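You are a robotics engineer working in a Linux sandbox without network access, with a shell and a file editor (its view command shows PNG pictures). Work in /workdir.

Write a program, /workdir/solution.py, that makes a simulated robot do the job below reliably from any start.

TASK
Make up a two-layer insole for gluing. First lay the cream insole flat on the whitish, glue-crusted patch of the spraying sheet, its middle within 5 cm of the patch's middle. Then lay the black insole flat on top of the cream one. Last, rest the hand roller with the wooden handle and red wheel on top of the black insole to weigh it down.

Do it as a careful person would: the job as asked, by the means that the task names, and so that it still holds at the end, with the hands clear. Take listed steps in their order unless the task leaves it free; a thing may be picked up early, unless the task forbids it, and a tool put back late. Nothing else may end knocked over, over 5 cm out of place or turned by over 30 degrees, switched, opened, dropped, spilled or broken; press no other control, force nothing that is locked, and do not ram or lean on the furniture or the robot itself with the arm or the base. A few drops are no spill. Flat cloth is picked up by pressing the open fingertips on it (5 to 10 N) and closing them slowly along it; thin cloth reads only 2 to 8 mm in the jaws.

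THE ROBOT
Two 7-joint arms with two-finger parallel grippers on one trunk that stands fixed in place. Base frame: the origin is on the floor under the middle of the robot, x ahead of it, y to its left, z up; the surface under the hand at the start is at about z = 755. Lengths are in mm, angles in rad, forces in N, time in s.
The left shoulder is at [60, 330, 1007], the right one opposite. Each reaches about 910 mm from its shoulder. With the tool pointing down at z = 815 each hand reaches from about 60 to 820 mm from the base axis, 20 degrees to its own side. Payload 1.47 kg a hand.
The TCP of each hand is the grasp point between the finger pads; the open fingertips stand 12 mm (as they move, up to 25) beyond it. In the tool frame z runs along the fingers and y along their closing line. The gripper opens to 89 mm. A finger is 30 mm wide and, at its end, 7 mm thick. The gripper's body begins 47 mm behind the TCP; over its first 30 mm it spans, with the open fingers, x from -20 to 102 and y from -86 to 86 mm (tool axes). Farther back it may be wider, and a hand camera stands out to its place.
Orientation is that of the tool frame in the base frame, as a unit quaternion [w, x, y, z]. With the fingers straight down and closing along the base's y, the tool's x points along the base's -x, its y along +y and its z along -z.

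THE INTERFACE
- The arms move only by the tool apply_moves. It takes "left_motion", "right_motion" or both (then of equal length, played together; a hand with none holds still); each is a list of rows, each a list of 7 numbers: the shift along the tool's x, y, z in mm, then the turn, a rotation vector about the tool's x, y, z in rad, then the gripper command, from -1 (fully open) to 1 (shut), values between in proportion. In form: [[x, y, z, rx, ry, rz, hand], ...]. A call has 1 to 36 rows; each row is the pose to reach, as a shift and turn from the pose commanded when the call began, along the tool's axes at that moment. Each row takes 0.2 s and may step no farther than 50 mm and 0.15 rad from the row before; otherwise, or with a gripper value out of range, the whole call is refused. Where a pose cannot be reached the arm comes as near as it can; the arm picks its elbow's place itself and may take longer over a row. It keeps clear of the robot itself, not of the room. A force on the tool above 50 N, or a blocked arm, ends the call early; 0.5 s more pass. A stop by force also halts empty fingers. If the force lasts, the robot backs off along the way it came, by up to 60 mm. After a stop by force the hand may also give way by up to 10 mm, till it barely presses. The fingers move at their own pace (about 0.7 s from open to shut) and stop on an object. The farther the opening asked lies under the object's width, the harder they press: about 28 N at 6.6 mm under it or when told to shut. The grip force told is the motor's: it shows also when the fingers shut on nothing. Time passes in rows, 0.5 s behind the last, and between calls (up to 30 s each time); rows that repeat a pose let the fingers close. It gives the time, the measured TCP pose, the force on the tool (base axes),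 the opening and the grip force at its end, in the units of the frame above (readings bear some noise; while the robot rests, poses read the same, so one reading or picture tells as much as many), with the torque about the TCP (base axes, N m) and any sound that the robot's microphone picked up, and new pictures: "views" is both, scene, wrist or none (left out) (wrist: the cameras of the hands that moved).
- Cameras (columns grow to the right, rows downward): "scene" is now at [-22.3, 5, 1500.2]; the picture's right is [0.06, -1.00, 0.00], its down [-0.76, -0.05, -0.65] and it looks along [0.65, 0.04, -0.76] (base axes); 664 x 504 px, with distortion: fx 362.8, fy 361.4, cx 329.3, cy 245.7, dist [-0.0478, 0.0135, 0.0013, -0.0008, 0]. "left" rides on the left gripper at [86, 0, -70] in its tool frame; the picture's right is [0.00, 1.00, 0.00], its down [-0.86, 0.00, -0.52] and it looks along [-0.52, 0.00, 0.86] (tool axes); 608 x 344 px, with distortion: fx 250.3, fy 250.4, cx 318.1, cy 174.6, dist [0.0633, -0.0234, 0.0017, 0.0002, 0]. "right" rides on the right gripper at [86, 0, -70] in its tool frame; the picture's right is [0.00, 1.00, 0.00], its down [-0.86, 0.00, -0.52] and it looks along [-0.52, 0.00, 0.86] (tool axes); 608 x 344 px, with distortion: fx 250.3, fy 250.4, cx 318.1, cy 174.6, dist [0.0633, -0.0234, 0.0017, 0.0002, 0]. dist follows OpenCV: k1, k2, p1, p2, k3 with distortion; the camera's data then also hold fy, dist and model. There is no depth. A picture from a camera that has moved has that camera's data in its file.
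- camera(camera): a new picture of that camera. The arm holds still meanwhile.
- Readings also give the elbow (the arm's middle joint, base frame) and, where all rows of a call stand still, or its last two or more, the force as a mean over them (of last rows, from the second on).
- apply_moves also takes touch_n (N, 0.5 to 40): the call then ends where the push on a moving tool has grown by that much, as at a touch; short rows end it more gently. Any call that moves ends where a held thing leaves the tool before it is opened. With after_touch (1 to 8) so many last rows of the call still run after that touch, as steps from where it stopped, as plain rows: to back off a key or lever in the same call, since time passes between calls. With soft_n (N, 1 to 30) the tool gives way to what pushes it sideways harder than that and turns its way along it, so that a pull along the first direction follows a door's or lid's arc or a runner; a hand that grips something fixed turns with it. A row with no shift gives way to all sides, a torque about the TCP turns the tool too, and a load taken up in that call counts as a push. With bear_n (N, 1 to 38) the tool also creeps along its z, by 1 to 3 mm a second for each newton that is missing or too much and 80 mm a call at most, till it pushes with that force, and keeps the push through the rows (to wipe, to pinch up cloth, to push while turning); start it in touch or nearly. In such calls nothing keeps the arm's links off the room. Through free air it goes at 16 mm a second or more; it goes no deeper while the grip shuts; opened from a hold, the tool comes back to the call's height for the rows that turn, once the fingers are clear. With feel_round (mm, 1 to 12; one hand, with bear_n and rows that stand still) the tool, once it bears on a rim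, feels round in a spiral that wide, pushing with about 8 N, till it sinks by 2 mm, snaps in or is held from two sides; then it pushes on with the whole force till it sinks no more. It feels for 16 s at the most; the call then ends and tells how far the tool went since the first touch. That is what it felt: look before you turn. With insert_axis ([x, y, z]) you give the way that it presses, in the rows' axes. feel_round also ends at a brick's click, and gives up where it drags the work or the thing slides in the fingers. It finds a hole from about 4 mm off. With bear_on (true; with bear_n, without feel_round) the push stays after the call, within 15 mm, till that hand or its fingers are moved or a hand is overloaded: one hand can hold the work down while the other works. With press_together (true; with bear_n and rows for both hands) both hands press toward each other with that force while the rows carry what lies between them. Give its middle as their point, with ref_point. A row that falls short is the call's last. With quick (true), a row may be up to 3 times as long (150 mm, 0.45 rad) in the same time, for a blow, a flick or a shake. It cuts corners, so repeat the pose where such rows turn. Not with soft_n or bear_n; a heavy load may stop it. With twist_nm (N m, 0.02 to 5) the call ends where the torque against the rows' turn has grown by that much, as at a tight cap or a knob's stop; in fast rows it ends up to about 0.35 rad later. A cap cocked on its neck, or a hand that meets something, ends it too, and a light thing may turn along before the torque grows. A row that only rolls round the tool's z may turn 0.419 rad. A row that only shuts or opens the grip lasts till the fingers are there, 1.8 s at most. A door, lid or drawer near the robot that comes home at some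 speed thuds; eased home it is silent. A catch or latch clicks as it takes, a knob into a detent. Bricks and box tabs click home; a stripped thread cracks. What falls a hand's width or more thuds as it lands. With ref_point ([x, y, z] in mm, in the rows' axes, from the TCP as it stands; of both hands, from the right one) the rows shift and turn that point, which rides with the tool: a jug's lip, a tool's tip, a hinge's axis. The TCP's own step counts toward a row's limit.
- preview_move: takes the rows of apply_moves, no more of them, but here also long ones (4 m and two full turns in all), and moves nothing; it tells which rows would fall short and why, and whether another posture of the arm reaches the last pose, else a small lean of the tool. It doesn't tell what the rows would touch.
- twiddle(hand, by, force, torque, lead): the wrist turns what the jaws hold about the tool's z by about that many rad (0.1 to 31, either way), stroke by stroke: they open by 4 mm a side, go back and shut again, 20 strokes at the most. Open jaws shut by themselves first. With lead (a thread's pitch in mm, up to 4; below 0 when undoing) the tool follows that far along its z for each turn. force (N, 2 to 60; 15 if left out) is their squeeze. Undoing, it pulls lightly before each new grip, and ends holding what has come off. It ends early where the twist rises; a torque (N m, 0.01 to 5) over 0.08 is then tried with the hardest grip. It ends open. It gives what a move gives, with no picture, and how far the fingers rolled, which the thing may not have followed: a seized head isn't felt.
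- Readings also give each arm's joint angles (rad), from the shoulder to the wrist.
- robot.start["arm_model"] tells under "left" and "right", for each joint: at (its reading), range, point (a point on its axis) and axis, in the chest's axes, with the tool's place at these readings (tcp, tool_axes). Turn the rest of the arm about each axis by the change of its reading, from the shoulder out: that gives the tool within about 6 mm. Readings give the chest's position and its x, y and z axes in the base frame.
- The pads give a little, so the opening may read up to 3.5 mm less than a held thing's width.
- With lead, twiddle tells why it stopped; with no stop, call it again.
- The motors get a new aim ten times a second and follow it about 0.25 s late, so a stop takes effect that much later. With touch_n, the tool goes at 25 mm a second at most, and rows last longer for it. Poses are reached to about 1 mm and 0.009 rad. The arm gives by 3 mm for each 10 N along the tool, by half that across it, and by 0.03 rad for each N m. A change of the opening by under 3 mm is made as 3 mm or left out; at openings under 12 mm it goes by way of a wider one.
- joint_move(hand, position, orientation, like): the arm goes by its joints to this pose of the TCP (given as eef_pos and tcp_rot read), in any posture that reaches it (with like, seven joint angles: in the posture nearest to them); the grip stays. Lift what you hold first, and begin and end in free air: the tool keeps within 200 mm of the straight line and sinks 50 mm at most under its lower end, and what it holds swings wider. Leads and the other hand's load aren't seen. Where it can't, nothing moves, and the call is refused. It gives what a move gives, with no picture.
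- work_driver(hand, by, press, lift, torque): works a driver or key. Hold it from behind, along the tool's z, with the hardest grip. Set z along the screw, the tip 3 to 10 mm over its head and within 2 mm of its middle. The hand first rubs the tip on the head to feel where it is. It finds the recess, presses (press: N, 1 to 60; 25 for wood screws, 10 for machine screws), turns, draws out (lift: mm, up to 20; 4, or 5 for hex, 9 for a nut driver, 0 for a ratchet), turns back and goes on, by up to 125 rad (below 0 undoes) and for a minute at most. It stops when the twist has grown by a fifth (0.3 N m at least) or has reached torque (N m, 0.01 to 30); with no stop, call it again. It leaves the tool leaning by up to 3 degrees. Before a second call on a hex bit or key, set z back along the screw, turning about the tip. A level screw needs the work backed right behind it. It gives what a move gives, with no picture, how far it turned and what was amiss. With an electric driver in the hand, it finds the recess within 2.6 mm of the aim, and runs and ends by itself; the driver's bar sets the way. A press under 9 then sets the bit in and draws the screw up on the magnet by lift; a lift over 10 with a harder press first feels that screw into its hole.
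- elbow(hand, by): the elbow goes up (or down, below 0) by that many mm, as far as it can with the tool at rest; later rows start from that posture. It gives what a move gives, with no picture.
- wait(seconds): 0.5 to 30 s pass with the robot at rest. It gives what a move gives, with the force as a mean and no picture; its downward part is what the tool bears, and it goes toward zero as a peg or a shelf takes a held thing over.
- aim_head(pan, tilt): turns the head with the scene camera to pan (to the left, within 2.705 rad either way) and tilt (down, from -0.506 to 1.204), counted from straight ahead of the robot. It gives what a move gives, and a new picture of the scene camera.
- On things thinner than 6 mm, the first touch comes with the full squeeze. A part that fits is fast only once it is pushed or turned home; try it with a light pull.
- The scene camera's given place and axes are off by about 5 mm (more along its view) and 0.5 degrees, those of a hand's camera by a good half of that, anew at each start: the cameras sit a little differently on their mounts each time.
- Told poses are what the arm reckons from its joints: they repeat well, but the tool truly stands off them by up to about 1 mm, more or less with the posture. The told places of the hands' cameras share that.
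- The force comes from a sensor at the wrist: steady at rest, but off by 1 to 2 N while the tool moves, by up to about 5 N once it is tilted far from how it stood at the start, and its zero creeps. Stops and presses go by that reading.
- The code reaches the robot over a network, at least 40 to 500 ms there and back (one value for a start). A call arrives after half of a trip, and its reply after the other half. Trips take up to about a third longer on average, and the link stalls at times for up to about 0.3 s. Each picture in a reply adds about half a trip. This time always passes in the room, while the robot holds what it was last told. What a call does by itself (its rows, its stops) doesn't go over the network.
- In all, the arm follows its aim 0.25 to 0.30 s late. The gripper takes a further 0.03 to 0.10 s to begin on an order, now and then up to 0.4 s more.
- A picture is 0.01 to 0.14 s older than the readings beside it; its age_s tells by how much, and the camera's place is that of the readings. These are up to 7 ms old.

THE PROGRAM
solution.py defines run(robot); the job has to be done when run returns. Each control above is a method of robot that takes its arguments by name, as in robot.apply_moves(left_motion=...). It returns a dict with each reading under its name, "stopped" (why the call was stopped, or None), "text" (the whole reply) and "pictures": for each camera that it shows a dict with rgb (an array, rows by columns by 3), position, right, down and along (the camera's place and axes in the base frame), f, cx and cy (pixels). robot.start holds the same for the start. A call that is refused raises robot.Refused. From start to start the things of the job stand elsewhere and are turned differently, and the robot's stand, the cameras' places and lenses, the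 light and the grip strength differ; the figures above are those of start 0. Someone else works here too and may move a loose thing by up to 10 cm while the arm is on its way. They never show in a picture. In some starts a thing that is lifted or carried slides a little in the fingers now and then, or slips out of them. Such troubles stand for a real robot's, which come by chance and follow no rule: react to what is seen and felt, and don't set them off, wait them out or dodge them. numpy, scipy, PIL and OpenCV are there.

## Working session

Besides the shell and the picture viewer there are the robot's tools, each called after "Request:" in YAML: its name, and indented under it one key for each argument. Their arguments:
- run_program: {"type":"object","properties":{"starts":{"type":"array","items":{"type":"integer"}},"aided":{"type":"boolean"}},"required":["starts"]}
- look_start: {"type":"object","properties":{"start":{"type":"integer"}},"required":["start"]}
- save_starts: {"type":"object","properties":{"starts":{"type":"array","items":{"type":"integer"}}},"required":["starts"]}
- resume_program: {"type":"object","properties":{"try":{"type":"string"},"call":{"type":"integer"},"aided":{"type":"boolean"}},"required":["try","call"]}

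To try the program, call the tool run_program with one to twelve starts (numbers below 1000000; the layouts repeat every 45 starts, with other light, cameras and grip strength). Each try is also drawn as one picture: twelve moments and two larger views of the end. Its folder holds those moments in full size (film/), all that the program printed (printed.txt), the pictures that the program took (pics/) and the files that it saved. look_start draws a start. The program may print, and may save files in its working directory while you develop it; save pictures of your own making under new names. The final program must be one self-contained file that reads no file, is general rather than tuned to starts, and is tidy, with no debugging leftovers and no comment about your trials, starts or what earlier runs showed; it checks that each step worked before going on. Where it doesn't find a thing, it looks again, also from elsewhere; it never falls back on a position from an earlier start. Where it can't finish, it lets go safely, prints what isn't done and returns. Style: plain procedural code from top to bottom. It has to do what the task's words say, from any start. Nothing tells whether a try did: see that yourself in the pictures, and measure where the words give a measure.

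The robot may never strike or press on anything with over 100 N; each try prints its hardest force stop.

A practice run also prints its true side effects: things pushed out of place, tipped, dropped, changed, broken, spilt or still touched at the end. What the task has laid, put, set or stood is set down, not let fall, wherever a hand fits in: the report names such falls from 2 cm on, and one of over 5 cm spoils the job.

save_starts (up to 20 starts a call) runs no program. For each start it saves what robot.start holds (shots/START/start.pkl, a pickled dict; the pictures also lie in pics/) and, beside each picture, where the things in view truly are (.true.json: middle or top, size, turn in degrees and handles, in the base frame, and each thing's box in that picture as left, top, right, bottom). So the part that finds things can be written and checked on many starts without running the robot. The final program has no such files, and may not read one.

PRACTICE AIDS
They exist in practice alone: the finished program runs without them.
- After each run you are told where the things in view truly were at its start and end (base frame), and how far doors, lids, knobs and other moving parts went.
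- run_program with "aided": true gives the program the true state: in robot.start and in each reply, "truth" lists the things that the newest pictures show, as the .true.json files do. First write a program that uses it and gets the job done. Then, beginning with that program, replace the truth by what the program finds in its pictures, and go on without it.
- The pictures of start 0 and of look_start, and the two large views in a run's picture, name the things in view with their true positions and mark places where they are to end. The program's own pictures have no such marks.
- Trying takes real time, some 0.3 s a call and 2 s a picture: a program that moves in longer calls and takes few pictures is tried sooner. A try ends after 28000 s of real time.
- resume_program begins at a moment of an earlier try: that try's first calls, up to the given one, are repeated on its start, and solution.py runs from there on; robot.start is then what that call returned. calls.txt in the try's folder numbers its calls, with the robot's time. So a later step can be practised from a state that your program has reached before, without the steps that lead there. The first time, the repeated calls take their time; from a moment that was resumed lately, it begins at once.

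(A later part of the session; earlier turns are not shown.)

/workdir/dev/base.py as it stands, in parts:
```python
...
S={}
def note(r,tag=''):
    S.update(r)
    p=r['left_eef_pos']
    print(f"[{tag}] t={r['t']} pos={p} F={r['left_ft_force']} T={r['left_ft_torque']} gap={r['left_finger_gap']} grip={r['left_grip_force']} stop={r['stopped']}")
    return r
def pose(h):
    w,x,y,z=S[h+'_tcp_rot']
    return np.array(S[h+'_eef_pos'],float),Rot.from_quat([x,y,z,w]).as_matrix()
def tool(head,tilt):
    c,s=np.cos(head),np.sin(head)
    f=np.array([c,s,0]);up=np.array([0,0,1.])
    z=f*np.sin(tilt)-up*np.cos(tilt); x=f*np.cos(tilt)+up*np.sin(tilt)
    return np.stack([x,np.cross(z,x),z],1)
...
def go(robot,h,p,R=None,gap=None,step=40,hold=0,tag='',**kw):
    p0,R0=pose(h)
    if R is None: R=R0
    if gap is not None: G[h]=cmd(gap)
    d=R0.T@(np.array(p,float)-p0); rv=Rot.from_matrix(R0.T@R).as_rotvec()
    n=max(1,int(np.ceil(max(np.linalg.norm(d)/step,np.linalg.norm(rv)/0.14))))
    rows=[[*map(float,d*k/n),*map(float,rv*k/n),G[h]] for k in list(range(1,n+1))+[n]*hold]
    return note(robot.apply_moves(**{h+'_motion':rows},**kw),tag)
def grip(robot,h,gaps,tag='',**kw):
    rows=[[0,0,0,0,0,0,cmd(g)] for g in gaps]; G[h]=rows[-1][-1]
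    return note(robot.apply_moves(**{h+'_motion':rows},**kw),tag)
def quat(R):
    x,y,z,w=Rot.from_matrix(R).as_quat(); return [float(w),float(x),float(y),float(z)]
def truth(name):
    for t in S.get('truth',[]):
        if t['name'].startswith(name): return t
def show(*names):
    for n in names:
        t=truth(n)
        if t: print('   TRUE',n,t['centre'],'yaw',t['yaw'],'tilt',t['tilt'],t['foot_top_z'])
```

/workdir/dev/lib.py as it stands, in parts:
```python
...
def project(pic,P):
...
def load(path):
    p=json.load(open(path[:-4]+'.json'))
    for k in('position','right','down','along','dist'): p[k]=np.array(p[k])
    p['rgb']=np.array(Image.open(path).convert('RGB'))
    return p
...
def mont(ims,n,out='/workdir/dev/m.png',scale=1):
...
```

View /workdir/dev/m.png

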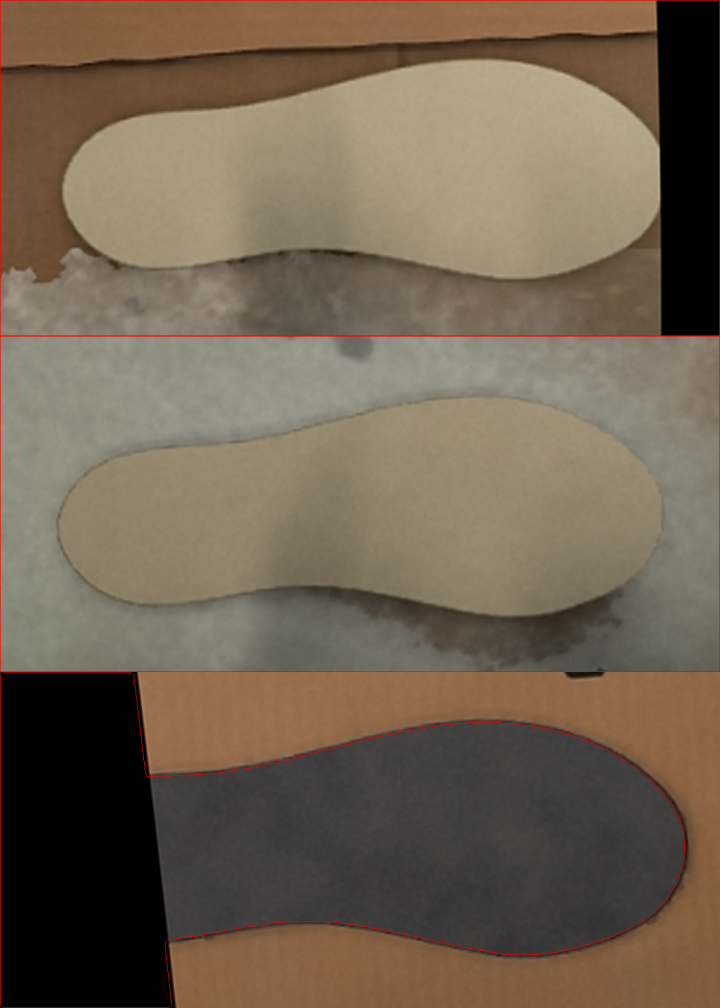

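View /workdir/dev/m2.png

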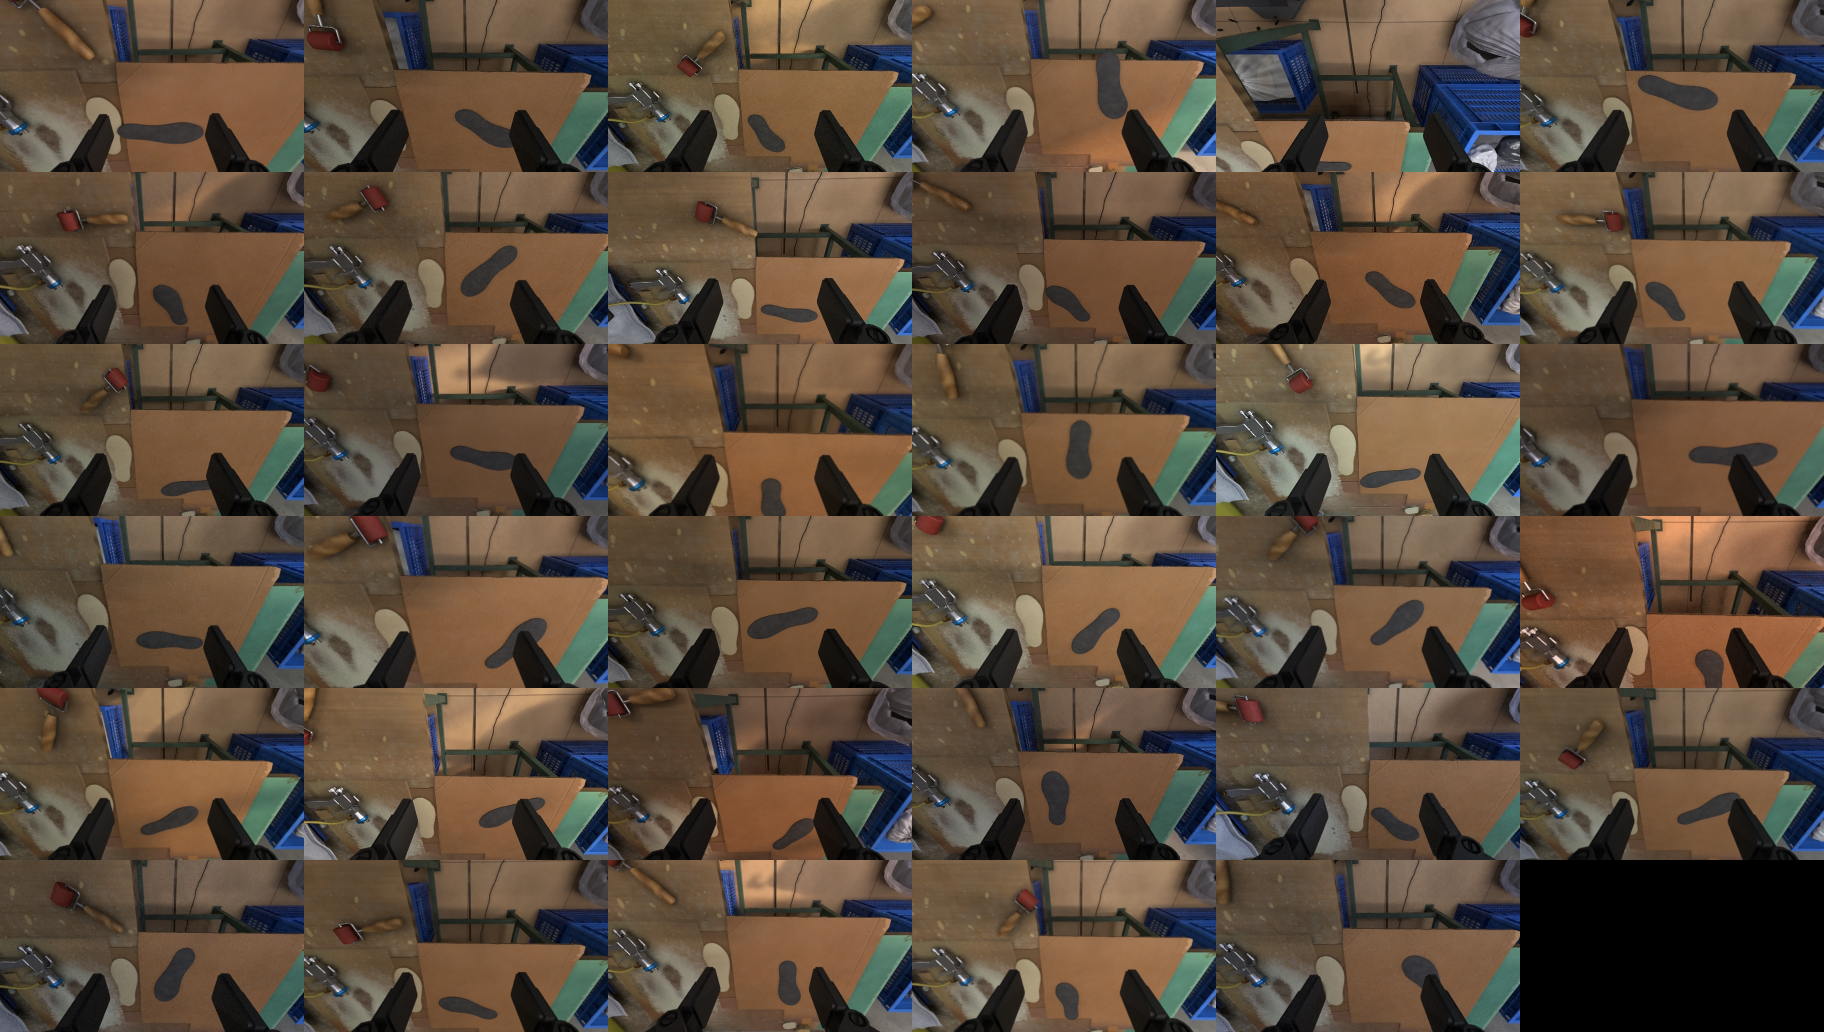

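```bash
cd /workdir/dev; cat > outline.py <<'E'
from lib import *
from scipy import ndimage as ni
def prof(path,c,yaw,z,L):
    p=load(path)
    a=np.radians(yaw); e=np.array([np.cos(a),np.sin(a)]); n=np.array([-e[1],e[0]])
    s=np.arange(-150,150,.25); t=np.arange(-70,70,.25)
    T,Sg=np.meshgrid(t,s,indexing='ij')
    P=np.dstack([c[0]+Sg*e[0]+T*n[0],c[1]+Sg*e[1]+T*n[1],np.full_like(T,z)])
    uv=np.nan_to_num(project(p,P),nan=-9).astype(np.float32)
    im=cv2.remap(p['rgb'],uv[...,0],uv[...,1],cv2.INTER_CUBIC)
    M=np.full(T.shape,cv2.GC_PR_BGD,np.uint8)
    M[(abs(Sg)>132)|(abs(T)>52)]=cv2.GC_BGD
    M[(abs(Sg)<120)&(abs(T)<30)]=cv2.GC_PR_FGD
    M[(abs(Sg)<105)&(abs(T-2)<18)]=cv2.GC_FGD
    cv2.grabCut(im,M,None,np.zeros((1,65)),np.zeros((1,65)),4,cv2.GC_INIT_WITH_MASK)
    m=(M&1)>0
    m=ni.binary_opening(m,iterations=4); lab,_=ni.label(m); m=ni.binary_fill_holes(lab==lab[280,600])
    cols=np.where(m.any(0))[0]; s0,s1=s[cols[0]],s[cols[-1]];t0,t1=t[m.any(1)][[0,-1]]; print('extent',s0,s1,t0,t1)
    k=(s1-s0)/250; out=[]
    for q in [-125,-124,-121,-116,-110,-100,-90,-80,-70,-60,-50,-40,-30,-20,-10,0,10,20,30,40,50,60,70,80,90,100,110,116,121,124,125]:
        j=np.argmin(abs(s-((s0+s1)/2+q*k))); w=t[m[:,j]]-(t0+t1)/2
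        out.append((q,w[0]/k,w[-1]/k))
    im[m^ni.binary_erosion(m)]=(255,0,0)
    return im,np.array(out)
d='../runs/003_start4/pics/'
a,A=prof(d+'034_left.png',(696,226),-179,757,250)
b,B=prof(d+'043_left.png',(781,54),167,758,250)
np.set_printoptions(precision=1,suppress=True)
print(np.c_[A,B[:,1:],B[:,2]-B[:,1]])
mont([a,b],1,scale=.6)
E
python3 outline.py
cat > e2.py <<'E'
def run(robot):
    note(robot.start,'start')
    go(robot,'right',[330,-330,1050])
    r=note(robot.joint_move(hand='left',position=[700,330,1050],orientation=quat(tool(0,0.54)),like=[0,0.3,0,1.7,0,0.9,0]),'jm'); print(r['left_joint angles'])
    note(robot.camera(camera='left')|{k:v for k,v in S.items() if k not in('truth',)},'cam'); show('medium','large')
    b=truth('large'); c=np.array(b['centre'][:2]); sh=np.array([60,330.]); u=(c-sh)/np.linalg.norm(c-sh); h=np.arctan2(u[1],u[0])
    a=np.radians(b['yaw']); e=np.array([np.cos(a),np.sin(a)])
    q=min([c+e*s for s in (-60,0,60)],key=lambda q:np.linalg.norm(q-sh))-u*10
    print('press at',q,np.linalg.norm(q-sh))
    th=np.radians(45)
    go(robot,'left',[*(q-u*60),900],tool(h,th),gap=25,views='wrist'); show('large')
    r=go(robot,'left',[*q,805],tool(h,th),gap=25); print(r['left_joint angles'])
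    r=go(robot,'left',[*q,770],step=2,touch_n=2,tag='touch',views='wrist'); show('large'); print(r['left_joint angles'])
    grip(robot,'left',[25]*4,bear_n=6,tag='bear')
    p,R=pose('left')
    go(robot,'left',p-[*(u*130),0],step=8,bear_n=6,tag='drag',views='wrist'); show('large')
    p,R=pose('left')
    go(robot,'left',p+[0,0,150],gap=89,views='wrist'); show('large')
    r=go(robot,'left',[450,150,1000],tool(-0.4,0.3),views='wrist'); show('hand roller'); print(r['left_joint angles'])
    b=truth('hand roller'); c=np.array(b['centre'][:2]); a=np.radians(b['yaw'])
    u=(c-sh); hr=np.arctan2(u[1],u[0])
    h=a if np.cos(a-hr)>0 else a+np.pi
    th=np.radians(35)
    r=go(robot,'left',[*c,880],tool(h,th),views='wrist'); print(r['left_joint angles'])
    r=go(robot,'left',[*c,800],tool(h,th),gap=55,views='wrist')
    r=go(robot,'left',[*c,760],step=2,touch_n=2,tag='touch',views='wrist')
    p,R=pose('left')
    go(robot,'left',p+[0,0,4])
    grip(robot,'left',[45,35,25,15,0,0],views='wrist'); show('hand roller')
    p,R=pose('left')
    go(robot,'left',p+[0,0,20],step=5,views='wrist'); show('hand roller'); note(robot.wait(seconds=1),'w')
    go(robot,'left',[550,220,p[2]+20],tool(-0.3,th),step=20,views='wrist'); show('hand roller')
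    go(robot,'left',[550,220,p[2]-10],tool(-0.3,th),step=2,touch_n=2,views='wrist'); show('hand roller')
    grip(robot,'left',[30,45,55,55],views='wrist'); show('hand roller')
    go(robot,'left',[550,220,900],views='wrist'); show('hand roller')
E
cd ..; cat dev/base.py dev/e2.py > solution.py; sed -i "s/    note(robot.camera(camera='left')|.*/    go(robot,'left',[700,330,1050],views='wrist'); show('medium','large')/" solution.py
```

```text
extent -123.5 124.75 -44.75 45.75
extent -126.25 125.5 -44.5 46.5
[[-125.     6.    13.1    5.5    7.9    2.5]
 [-124.     1.8   16.1    2.2   14.4   12.2]
 [-121.    -5.    22.4   -3.7   22.1   25.8]
 [-116.   -11.1   29.   -10.2   28.3   38.5]
 [-110.   -15.6   34.   -15.1   33.8   48.9]
 [-100.   -20.1   39.   -20.1   38.7   58.8]
 [ -90.   -22.7   40.8  -22.6   40.5   63.1]
 [ -80.   -23.7   40.8  -23.6   40.5   64.1]
 [ -70.   -24.2   39.8  -24.3   39.2   63.6]
 [ -60.   -24.9   38.   -25.1   38.    63.1]
 [ -50.   -26.4   36.5  -26.3   36.2   62.6]
 [ -40.   -28.2   34.5  -27.8   34.    61.8]
 [ -30.   -30.2   33.2  -29.8   32.8   62.6]
 [ -20.   -33.    32.7  -32.5   32.3   64.8]
 [ -10.   -35.5   33.   -35.    32.5   67.5]
 [   0.   -38.3   34.   -38.    33.8   71.7]
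 [  10.   -40.3   36.3  -40.2   35.7   76. ]
 [  20.   -42.8   38.   -42.5   37.7   80.2]
 [  30.   -44.3   40.3  -43.7   40.2   83.9]
 [  40.   -45.6   42.3  -44.9   42.5   87.4]
 [  50.   -45.6   44.3  -45.2   44.2   89.4]
 [  60.   -45.6   45.6  -44.7   45.2   89.9]
 [  70.   -44.1   45.3  -42.9   44.7   87.6]
 [  80.   -41.8   44.1  -40.7   43.2   83.9]
 [  90.   -38.    41.5  -36.7   40.2   77. ]
 [ 100.   -33.    37.3  -31.5   36.7   68.3]
 [ 110.   -26.7   32.7  -24.6   31.    55.6]
 [ 116.   -21.1   28.4  -18.9   25.6   44.4]
 [ 121.   -15.9   22.7  -12.4   18.4   30.8]
 [ 124.   -10.6   17.9   -5.5   10.7   16.1]
 [ 125.    -0.8   14.9   -1.5    5.2    6.7]]
```

Request:
run_program:
  starts: [12,26]
  aided: true

```text
start 12: the program ran to its end; ended at 51 s after 21 calls; force stops 0; side effects: none; picture: runs/004_start12/film.png
truly, at the start (base frame, mm): medium foam insole middle [696.0, 276.0, 755.0], turned -179.0 degrees; spraying sheet top [785.0, 85.0, 755.0], turned -90.0 degrees; large black foam insole middle [857.0, 567.0, 758.0], turned -74.0 degrees; hand roller middle [429.0, 255.0, 763.0], turned 127.0 degrees; spray width knob middle [527.0, 12.0, 765.0], turned to 180.0 degrees (shut 0.0, open 180.0); glue flow knob middle [527.0, -11.0, 765.0], turned to 360.0 degrees (shut 0.0, open 360.0); glue spray gun middle [618.0, -27.0, 771.0], turned 21.0 degrees; spray gun trigger middle [624.0, -26.0, 771.0], turned to -0.0 degrees (shut 0.0, open 16.0); roller wheel middle [384.0, 318.0, 769.0], turned to -0.0 degrees (shut 0.0, open 360.0); crumpled film scrap middle [718.0, -159.0, 755.0]; rubber band middle [784.0, -78.0, 756.0], turned -75.0 degrees; rubber band middle [827.0, -81.0, 756.0], turned -75.0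 degrees
truly, at the end (base frame, mm): medium foam insole middle [696.0, 276.0, 755.0], turned -179.0 degrees; spraying sheet top [785.0, 85.0, 755.0], turned -90.0 degrees; large black foam insole middle [840.0, 562.0, 758.0], turned -74.0 degrees; hand roller middle [365.0, 249.0, 764.0], turned 82.0 degrees; roller wheel middle [376.0, 326.0, 769.0], turned to 10.2 degrees (shut 0.0, open 360.0); spray width knob middle [527.0, 12.0, 765.0], turned to 180.0 degrees (shut 0.0, open 180.0); glue flow knob middle [527.0, -11.0, 765.0], turned to 360.0 degrees (shut 0.0, open 360.0); glue spray gun middle [618.0, -27.0, 771.0], turned 21.0 degrees; spray gun trigger middle [624.0, -26.0, 771.0], turned to -0.0 degrees (shut 0.0, open 16.0); blue air hose middle [591.0, -549.0, 797.0]; rubber band middle [827.0, -81.0, 756.0], turned -75.0 degrees; crumpled film scrap middle [718.0, -159.0, 755.0]; blue crate lid middle [658.0, -395.0, 757.0], turned -90.0 degrees; woven sack of foam blanks middle [709.0, -391.0, 824.0], turned -89.0 degrees
truly, parts that move: spray width knob turns from 0 (shut) to 180 (open) degrees: 180 at the start, 180 to 180 on the way, 180 at the end; glue flow knob turns from 0 (shut) to 360 (open) degrees: 360 at the start, 360 to 360 on the way, 360 at the end; spray gun trigger turns from 0 (shut) to 16 (open) degrees: -0 at the start, -0 to -0 on the way, -0 at the end; roller wheel turns from 0 (shut) to 360 (open) degrees: -0 at the start, -0 to 10.2 on the way, 10.2 at the end
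utside); the commanded pose is now the measured one
   TRUE large [840.0, 562.0, 758.0] yaw -74.0 tilt 0 [757.0, 760.0]
[] t=23.1 pos=[778.9, 544.5, 934.0] F=[3.0, 1.8, -0.7] T=[-0.14, 0.19, -0.13] gap=88.4 grip=0.0 stop=None
   TRUE large [840.0, 562.0, 758.0] yaw -74.0 tilt 0 [757.0, 760.0]
[] t=27.3 pos=[450.0, 150.7, 999.1] F=[0.8, -0.2, -0.4] T=[0.04, 0.1, -0.02] gap=88.4 grip=0.2 stop=None
   TRUE hand roller [429.0, 255.0, 763.0] yaw 127.0 tilt 0 [750.0, 777.0]
[0.166, -0.38, 0.248, 2.41, 0.124, 0.803, -0.065]
[] t=29.1 pos=[428.8, 255.7, 880.1] F=[1.8, -0.2, -1.0] T=[-0.04, 0.16, -0.13] gap=88.4 grip=0.1 stop=None
[0.642, -0.429, -0.59, 2.827, 0.696, 0.347, -1.497]
[] t=30.6 pos=[429.9, 254.3, 800.2] F=[1.7, -0.3, -0.6] T=[-0.01, 0.17, -0.13] gap=54.4 grip=0.0 stop=None
[touch] t=34.2 pos=[428.7, 255.3, 776.7] F=[1.4, 0.1, -0.2] T=[0.0, 0.15, -0.11] gap=54.7 grip=0.2 stop=stopped in row 14 (left hand): the force on the tool changed by as much as was asked; the commanded pose now lies on the row's line, as far along as the tool got
[] t=35.2 pos=[428.6, 255.0, 780.6] F=[1.4, 0.1, -0.8] T=[-0.05, 0.13, -0.13] gap=54.4 grip=0.0 stop=None
[] t=38.9 pos=[427.7, 254.7, 780.6] F=[1.5, 0.2, -1.0] T=[-0.07, 0.12, -0.15] gap=0.0 grip=22.9 stop=None
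   TRUE hand roller [365.0, 249.0, 764.0] yaw 82.0 tilt 0 [750.0, 777.0]
[] t=40.5 pos=[427.7, 255.0, 800.3] F=[1.4, -0.2, -0.9] T=[-0.02, 0.12, -0.12] gap=0.0 grip=22.2 stop=None
   TRUE hand roller [365.0, 249.0, 764.0] yaw 82.0 tilt 0 [750.0, 777.0]
[w] t=42.3 pos=[428.1, 254.7, 800.5] F=[1.6, 0.0, -0.8] T=[-0.04, 0.15, -0.14] gap=0.0 grip=22.9 stop=None
[] t=44.4 pos=[550.5, 220.2, 800.3] F=[2.0, 0.7, -0.3] T=[-0.08, 0.21, -0.13] gap=0.0 grip=23.0 stop=None
   TRUE hand roller [365.0, 249.0, 764.0] yaw 82.0 tilt 0 [750.0, 777.0]
[] t=47.3 pos=[549.7, 220.6, 783.3] F=[2.2, 0.5, -0.6] T=[-0.07, 0.21, -0.12] gap=0.0 grip=21.9 stop=stopped in row 11 (left hand): the force on the tool changed by as much as was asked; the commanded pose now lies on the row's line, as far along as the tool got
   TRUE hand roller [365.0, 249.0, 764.0] yaw 82.0 tilt 0 [750.0, 777.0]
[] t=49.3 pos=[549.7, 220.5, 783.2] F=[2.2, 0.5, -0.4] T=[-0.06, 0.23, -0.12] gap=54.7 grip=0.0 stop=None
   TRUE hand roller [365.0, 249.0, 764.0] yaw 82.0 tilt 0 [750.0, 777.0]
[] t=51.1 pos=[549.2, 220.3, 899.9] F=[2.1, 1.0, -0.5] T=[-0.13, 0.22, -0.15] gap=54.7 grip=0.1 stop=None
   TRUE hand roller [365.0, 249.0, 764.0] yaw 82.0 tilt 0 [750.0, 777.0]

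start 26: the program ran to its end; ended at 58 s after 21 calls; force stops 0; side effects: none; picture: runs/004_start26/film.png
truly, at the start (base frame, mm): medium foam insole middle [746.0, 276.0, 755.0], turned -179.0 degrees; spraying sheet top [835.0, 85.0, 755.0], turned -90.0 degrees; large black foam insole middle [866.0, 654.0, 758.0], turned 148.0 degrees; hand roller middle [305.0, 228.0, 763.0], turned -81.0 degrees; spray width knob middle [577.0, 11.0, 765.0], turned to 180.0 degrees (shut 0.0, open 180.0); glue flow knob middle [577.0, -11.0, 765.0], turned to 360.0 degrees (shut 0.0, open 360.0); roller wheel middle [317.0, 152.0, 769.0], turned to -0.0 degrees (shut 0.0, open 360.0); glue spray gun middle [668.0, -28.0, 771.0], turned 21.0 degrees; spray gun trigger middle [674.0, -26.0, 771.0], turned to -0.0 degrees (shut 0.0, open 16.0); crumpled film scrap middle [768.0, -159.0, 755.0]; rubber band middle [834.0, -78.0, 756.0], turned -75.0 degrees
truly, at the end (base frame, mm): medium foam insole middle [746.0, 276.0, 755.0], turned -179.0 degrees; spraying sheet top [835.0, 85.0, 755.0], turned -90.0 degrees; large black foam insole middle [852.0, 649.0, 758.0], turned 149.0 degrees; hand roller middle [549.0, 221.0, 766.0], turned -19.0 degrees; roller wheel middle [621.0, 195.0, 774.0], turned to 315.9 degrees (shut 0.0, open 360.0); spray width knob middle [577.0, 11.0, 765.0], turned to 180.0 degrees (shut 0.0, open 180.0); glue flow knob middle [577.0, -11.0, 765.0], turned to 360.0 degrees (shut 0.0, open 360.0); glue spray gun middle [668.0, -28.0, 771.0], turned 21.0 degrees; spray gun trigger middle [674.0, -26.0, 771.0], turned to -0.0 degrees (shut 0.0, open 16.0); rubber band middle [834.0, -78.0, 756.0], turned -75.0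 degrees
truly, parts that move: spray width knob turns from 0 (shut) to 180 (open) degrees: 180 at the start, 180 to 180 on the way, 180 at the end; glue flow knob turns from 0 (shut) to 360 (open) degrees: 360 at the start, 360 to 360 on the way, 360 at the end; roller wheel turns from 0 (shut) to 360 (open) degrees: -0 at the start, -16.8 to 315.9 on the way, 315.9 at the end; spray gun trigger turns from 0 (shut) to 16 (open) degrees: -0 at the start, -0 to -0 on the way, -0 at the end
); the commanded pose is now the measured one
   TRUE large [852.0, 649.0, 758.0] yaw 149.0 tilt 0 [757.0, 760.0]
[] t=25.6 pos=[734.3, 654.7, 932.0] F=[0.1, 0.1, 0.9] T=[-0.06, 0.09, 0.02] gap=88.5 grip=0.1 stop=None
   TRUE large [852.0, 649.0, 758.0] yaw 149.0 tilt 0 [757.0, 760.0]
[] t=30.4 pos=[450.0, 150.2, 1001.5] F=[-0.1, -0.1, 0.4] T=[0.01, 0.0, 0.01] gap=88.9 grip=0.1 stop=None
   TRUE hand roller [305.0, 228.0, 763.0] yaw -81.0 tilt 0 [750.0, 777.0]
[-0.061, -0.412, 0.452, 2.4, 0.253, 0.827, -0.161]
[] t=33.0 pos=[304.2, 228.2, 880.2] F=[-0.3, -0.5, 0.2] T=[0.09, -0.01, 0.01] gap=88.5 grip=0.1 stop=None
[0.291, -0.787, -0.354, 3.035, 0.494, 0.801, -1.726]
[] t=34.7 pos=[304.8, 228.5, 799.8] F=[-0.4, -0.7, 0.2] T=[0.09, -0.04, 0.03] gap=54.9 grip=0.1 stop=None
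[touch] t=38.4 pos=[306.2, 228.1, 776.5] F=[-0.2, -0.3, 1.0] T=[0.12, -0.08, 0.05] gap=54.9 grip=0.3 stop=stopped in row 14 (left hand): the force on the tool changed by as much as was asked; the commanded pose now lies on the row's line, as far along as the tool got
[] t=39.6 pos=[305.5, 227.8, 780.7] F=[-0.4, -0.5, 0.2] T=[0.08, -0.03, 0.02] gap=54.9 grip=0.1 stop=None
[] t=43.2 pos=[305.1, 227.7, 780.7] F=[0.2, -0.6, 0.2] T=[0.1, -0.05, 0.06] gap=23.4 grip=21.2 stop=None
   TRUE hand roller [306.0, 228.0, 764.0] yaw -81.0 tilt 0 [750.0, 777.0]
[] t=45.0 pos=[304.6, 227.6, 800.6] F=[-0.2, -0.6, -1.4] T=[0.1, -0.03, 0.04] gap=23.1 grip=21.2 stop=None
   TRUE hand roller [305.0, 229.0, 782.0] yaw -81.0 tilt 13 [750.0, 813.0]
[w] t=46.9 pos=[304.7, 227.6, 800.6] F=[-0.5, -0.5, -0.9] T=[0.08, -0.04, 0.02] gap=23.1 grip=20.8 stop=None
[] t=50.3 pos=[550.1, 219.0, 801.1] F=[0.0, -0.1, -0.6] T=[0.04, 0.05, 0.03] gap=23.1 grip=20.2 stop=None
   TRUE hand roller [549.0, 220.0, 782.0] yaw -19.0 tilt 10 [755.0, 809.0]
[] t=53.3 pos=[550.4, 219.3, 785.4] F=[0.2, -0.6, 0.7] T=[0.01, 0.03, 0.02] gap=22.8 grip=19.7 stop=stopped in row 10 (left hand): the force on the tool changed by as much as was asked; the commanded pose now lies on the row's line, as far along as the tool got
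   TRUE hand roller [549.0, 220.0, 766.0] yaw -19.0 tilt 2 [751.0, 782.0]
[] t=55.5 pos=[550.2, 219.6, 785.3] F=[-0.1, -0.3, 0.6] T=[0.05, 0.03, 0.04] gap=54.9 grip=0.0 stop=None
   TRUE hand roller [549.0, 221.0, 766.0] yaw -19.0 tilt 1 [751.0, 782.0]
[] t=57.6 pos=[549.9, 219.8, 899.8] F=[-0.2, -0.3, 0.7] T=[0.04, 0.02, 0.03] gap=54.9 grip=0.1 stop=None
   TRUE hand roller [549.0, 221.0, 766.0] yaw -19.0 tilt 1 [751.0, 782.0]
```

```bash
cd /workdir; for s in 12 26; do head -20 runs/004_start$s/printed.txt | cut -c1-420; done; cd dev; python3 -c "
from lib import *
import glob
f=sorted(glob.glob('../runs/004_start12/pics/*left.png'))[1:10]+sorted(glob.glob('../runs/004_start26/pics/*left.png'))[1:]
print(f)
mont(f,5,scale=.65)
"
```

```text
[start] t=0.0 pos=[413.6, 427.2, 1062.8] F=[0.0, 0.0, 0.0] T=[0.0, 0.0, 0.0] gap=88.7 grip=0.1 stop=None
[] t=2.9 pos=[413.6, 427.4, 1062.7] F=[-0.3, -0.3, 0.0] T=[0.06, -0.04, 0.0] gap=88.7 grip=0.1 stop=None
[jm] t=6.7 pos=[700.5, 329.3, 1050.3] F=[1.5, 0.5, -0.3] T=[-0.06, 0.16, -0.06] gap=88.7 grip=0.0 stop=None
[0.003, 0.175, -0.003, 1.803, 0.003, 0.621, -0.003]
[] t=7.6 pos=[699.8, 330.7, 1050.3] F=[1.8, 0.8, -0.5] T=[-0.1, 0.19, -0.08] gap=88.7 grip=0.0 stop=None
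   TRUE medium [696.0, 276.0, 755.0] yaw -179.0 tilt 1 [752.0, 758.0]
   TRUE large [857.0, 567.0, 758.0] yaw -74.0 tilt 0 [757.0, 760.0]
press at [847.41481403 564.14970003] 821.491431104374
[] t=10.6 pos=[789.5, 546.4, 899.5] F=[2.5, 2.0, -0.8] T=[-0.18, 0.17, -0.16] gap=24.8 grip=0.0 stop=None
   TRUE large [857.0, 567.0, 758.0] yaw -74.0 tilt 0 [757.0, 760.0]
[] t=12.1 pos=[847.4, 564.4, 805.0] F=[2.3, 1.9, -0.8] T=[-0.17, 0.16, -0.14] gap=24.8 grip=0.0 stop=None
[-0.258, 1.1, -0.035, 1.187, 0.112, 0.075, -0.08]
[touch] t=15.1 pos=[847.8, 564.4, 788.3] F=[2.5, 1.7, 0.4] T=[-0.16, 0.2, -0.11] gap=24.8 grip=0.0 stop=stopped in row 12 (left hand): the force on the tool changed by as much as was asked; the commanded pose now lies on the row's line, as far along as the tool got
   TRUE large [857.0, 567.0, 758.0] yaw -74.0 tilt 0 [757.0, 760.0]
[-0.262, 1.14, -0.03, 1.166, 0.112, 0.054, -0.082]
[bear] t=16.7 pos=[853.3, 565.6, 787.6] F=[-0.3, 1.2, 5.2] T=[-0.2, 0.24, -0.14] gap=24.8 grip=0.6 stop=None
[drag] t=21.4 pos=[777.9, 543.3, 784.7] F=[2.4, 2.1, 0.5] T=[-0.18, 0.2, -0.16] gap=24.8 grip=0.0 stop=stopped in row 17 (left hand): the arm was blocked (hand on something outside); the commanded pose is now the measured one
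   TRUE large [840.0, 562.0, 758.0] yaw -74.0 tilt 0 [757.0, 760.0]
[] t=23.1 pos=[778.9, 544.5, 934.0] F=[3.0, 1.8, -0.7] T=[-0.14, 0.19, -0.13] gap=88.4 grip=0.0 stop=None
   TRUE large [840.0, 562.0, 758.0] yaw -74.0 tilt 0 [757.0, 760.0]
[start] t=0.0 pos=[385.7, 526.1, 1062.8] F=[0.0, 0.0, 0.0] T=[0.0, 0.0, 0.0] gap=88.9 grip=0.0 stop=None
[] t=2.7 pos=[385.8, 526.2, 1062.8] F=[-0.1, -0.1, -0.3] T=[0.01, -0.02, 0.01] gap=88.9 grip=0.0 stop=None
[jm] t=6.6 pos=[700.1, 330.1, 1050.7] F=[0.0, 0.3, 0.4] T=[-0.05, 0.02, 0.0] gap=88.9 grip=0.1 stop=None
[-0.007, 0.175, 0.007, 1.801, -0.007, 0.627, 0.005]
[] t=7.6 pos=[699.7, 330.4, 1049.5] F=[0.2, 0.2, 0.5] T=[-0.04, 0.05, 0.0] gap=88.9 grip=0.0 stop=None
   TRUE medium [746.0, 276.0, 755.0] yaw -179.0 tilt 1 [752.0, 758.0]
   TRUE large [866.0, 654.0, 758.0] yaw 148.0 tilt 0 [757.0, 760.0]
press at [805.83871216 682.06537636] 824.7577909864789
[] t=10.9 pos=[751.4, 658.4, 899.1] F=[0.2, 0.3, 1.1] T=[-0.08, 0.09, 0.0] gap=24.5 grip=0.0 stop=None
   TRUE large [866.0, 654.0, 758.0] yaw 148.0 tilt 0 [757.0, 760.0]
[] t=13.3 pos=[805.6, 683.2, 806.2] F=[0.0, 0.4, 0.9] T=[-0.09, 0.08, 0.0] gap=24.5 grip=0.1 stop=None
[-0.449, 1.112, 0.031, 1.159, 0.211, 0.089, -0.267]
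[touch] t=16.4 pos=[806.1, 682.3, 787.9] F=[0.4, 0.3, 1.2] T=[-0.07, 0.08, 0.01] gap=24.5 grip=0.1 stop=stopped in row 12 (left hand): the force on the tool changed by as much as was asked; the commanded pose now lies on the row's line, as far along as the tool got
   TRUE large [866.0, 654.0, 758.0] yaw 148.0 tilt 0 [757.0, 760.0]
[-0.45, 1.154, 0.037, 1.136, 0.208, 0.068, -0.269]
[bear] t=18.2 pos=[809.7, 683.7, 787.4] F=[-1.2, -0.2, 4.4] T=[-0.07, 0.07, 0.0] gap=24.8 grip=0.1 stop=None
[drag] t=22.9 pos=[732.6, 654.3, 784.3] F=[-1.3, 0.3, 3.7] T=[-0.1, 0.12, 0.02] gap=24.5 grip=0.1 stop=stopped in row 17 (left hand): the arm was blocked (hand on something outside); the commanded pose is now the measured one
   TRUE large [852.0, 649.0, 758.0] yaw 149.0 tilt 0 [757.0, 760.0]
[] t=25.6 pos=[734.3, 654.7, 932.0] F=[0.1, 0.1, 0.9] T=[-0.06, 0.09, 0.02] gap=88.5 grip=0.1 stop=None
   TRUE large [852.0, 649.0, 758.0] yaw 149.0 tilt 0 [757.0, 760.0]
['../runs/004_start12/pics/004_left.png', '../runs/004_start12/pics/005_left.png', '../runs/004_start12/pics/008_left.png', '../runs/004_start12/pics/010_left.png', '../runs/004_start12/pics/012_left.png', '../runs/004_start12/pics/013_left.png', '../runs/004_start12/pics/015_left.png', '../runs/004_start12/pics/016_left.png', '../runs/004_start12/pics/017_left.png', '../runs/004_start26/pics/004_left.png', '../runs/004_start26/pics/005_left.png', '../runs/004_start26/pics/008_left.png', '../runs/004_start26/pics/010_left.png', '../runs/004_start26/pics/012_left.png', '../runs/004_start26/pics/013_left.png', '../runs/004_start26/pics/015_left.png', '../runs/004_start26/pics/016_left.png', '../runs/004_start26/pics/017_left.png', '../runs/004_start26/pics/020_left.png', '../runs/004_start26/pics/021_left.png', '../runs/004_start26/pics/024_left.png',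 '../runs/004_start26/pics/026_left.png', '../runs/004_start26/pics/027_left.png', '../runs/004_start26/pics/029_left.png']
```

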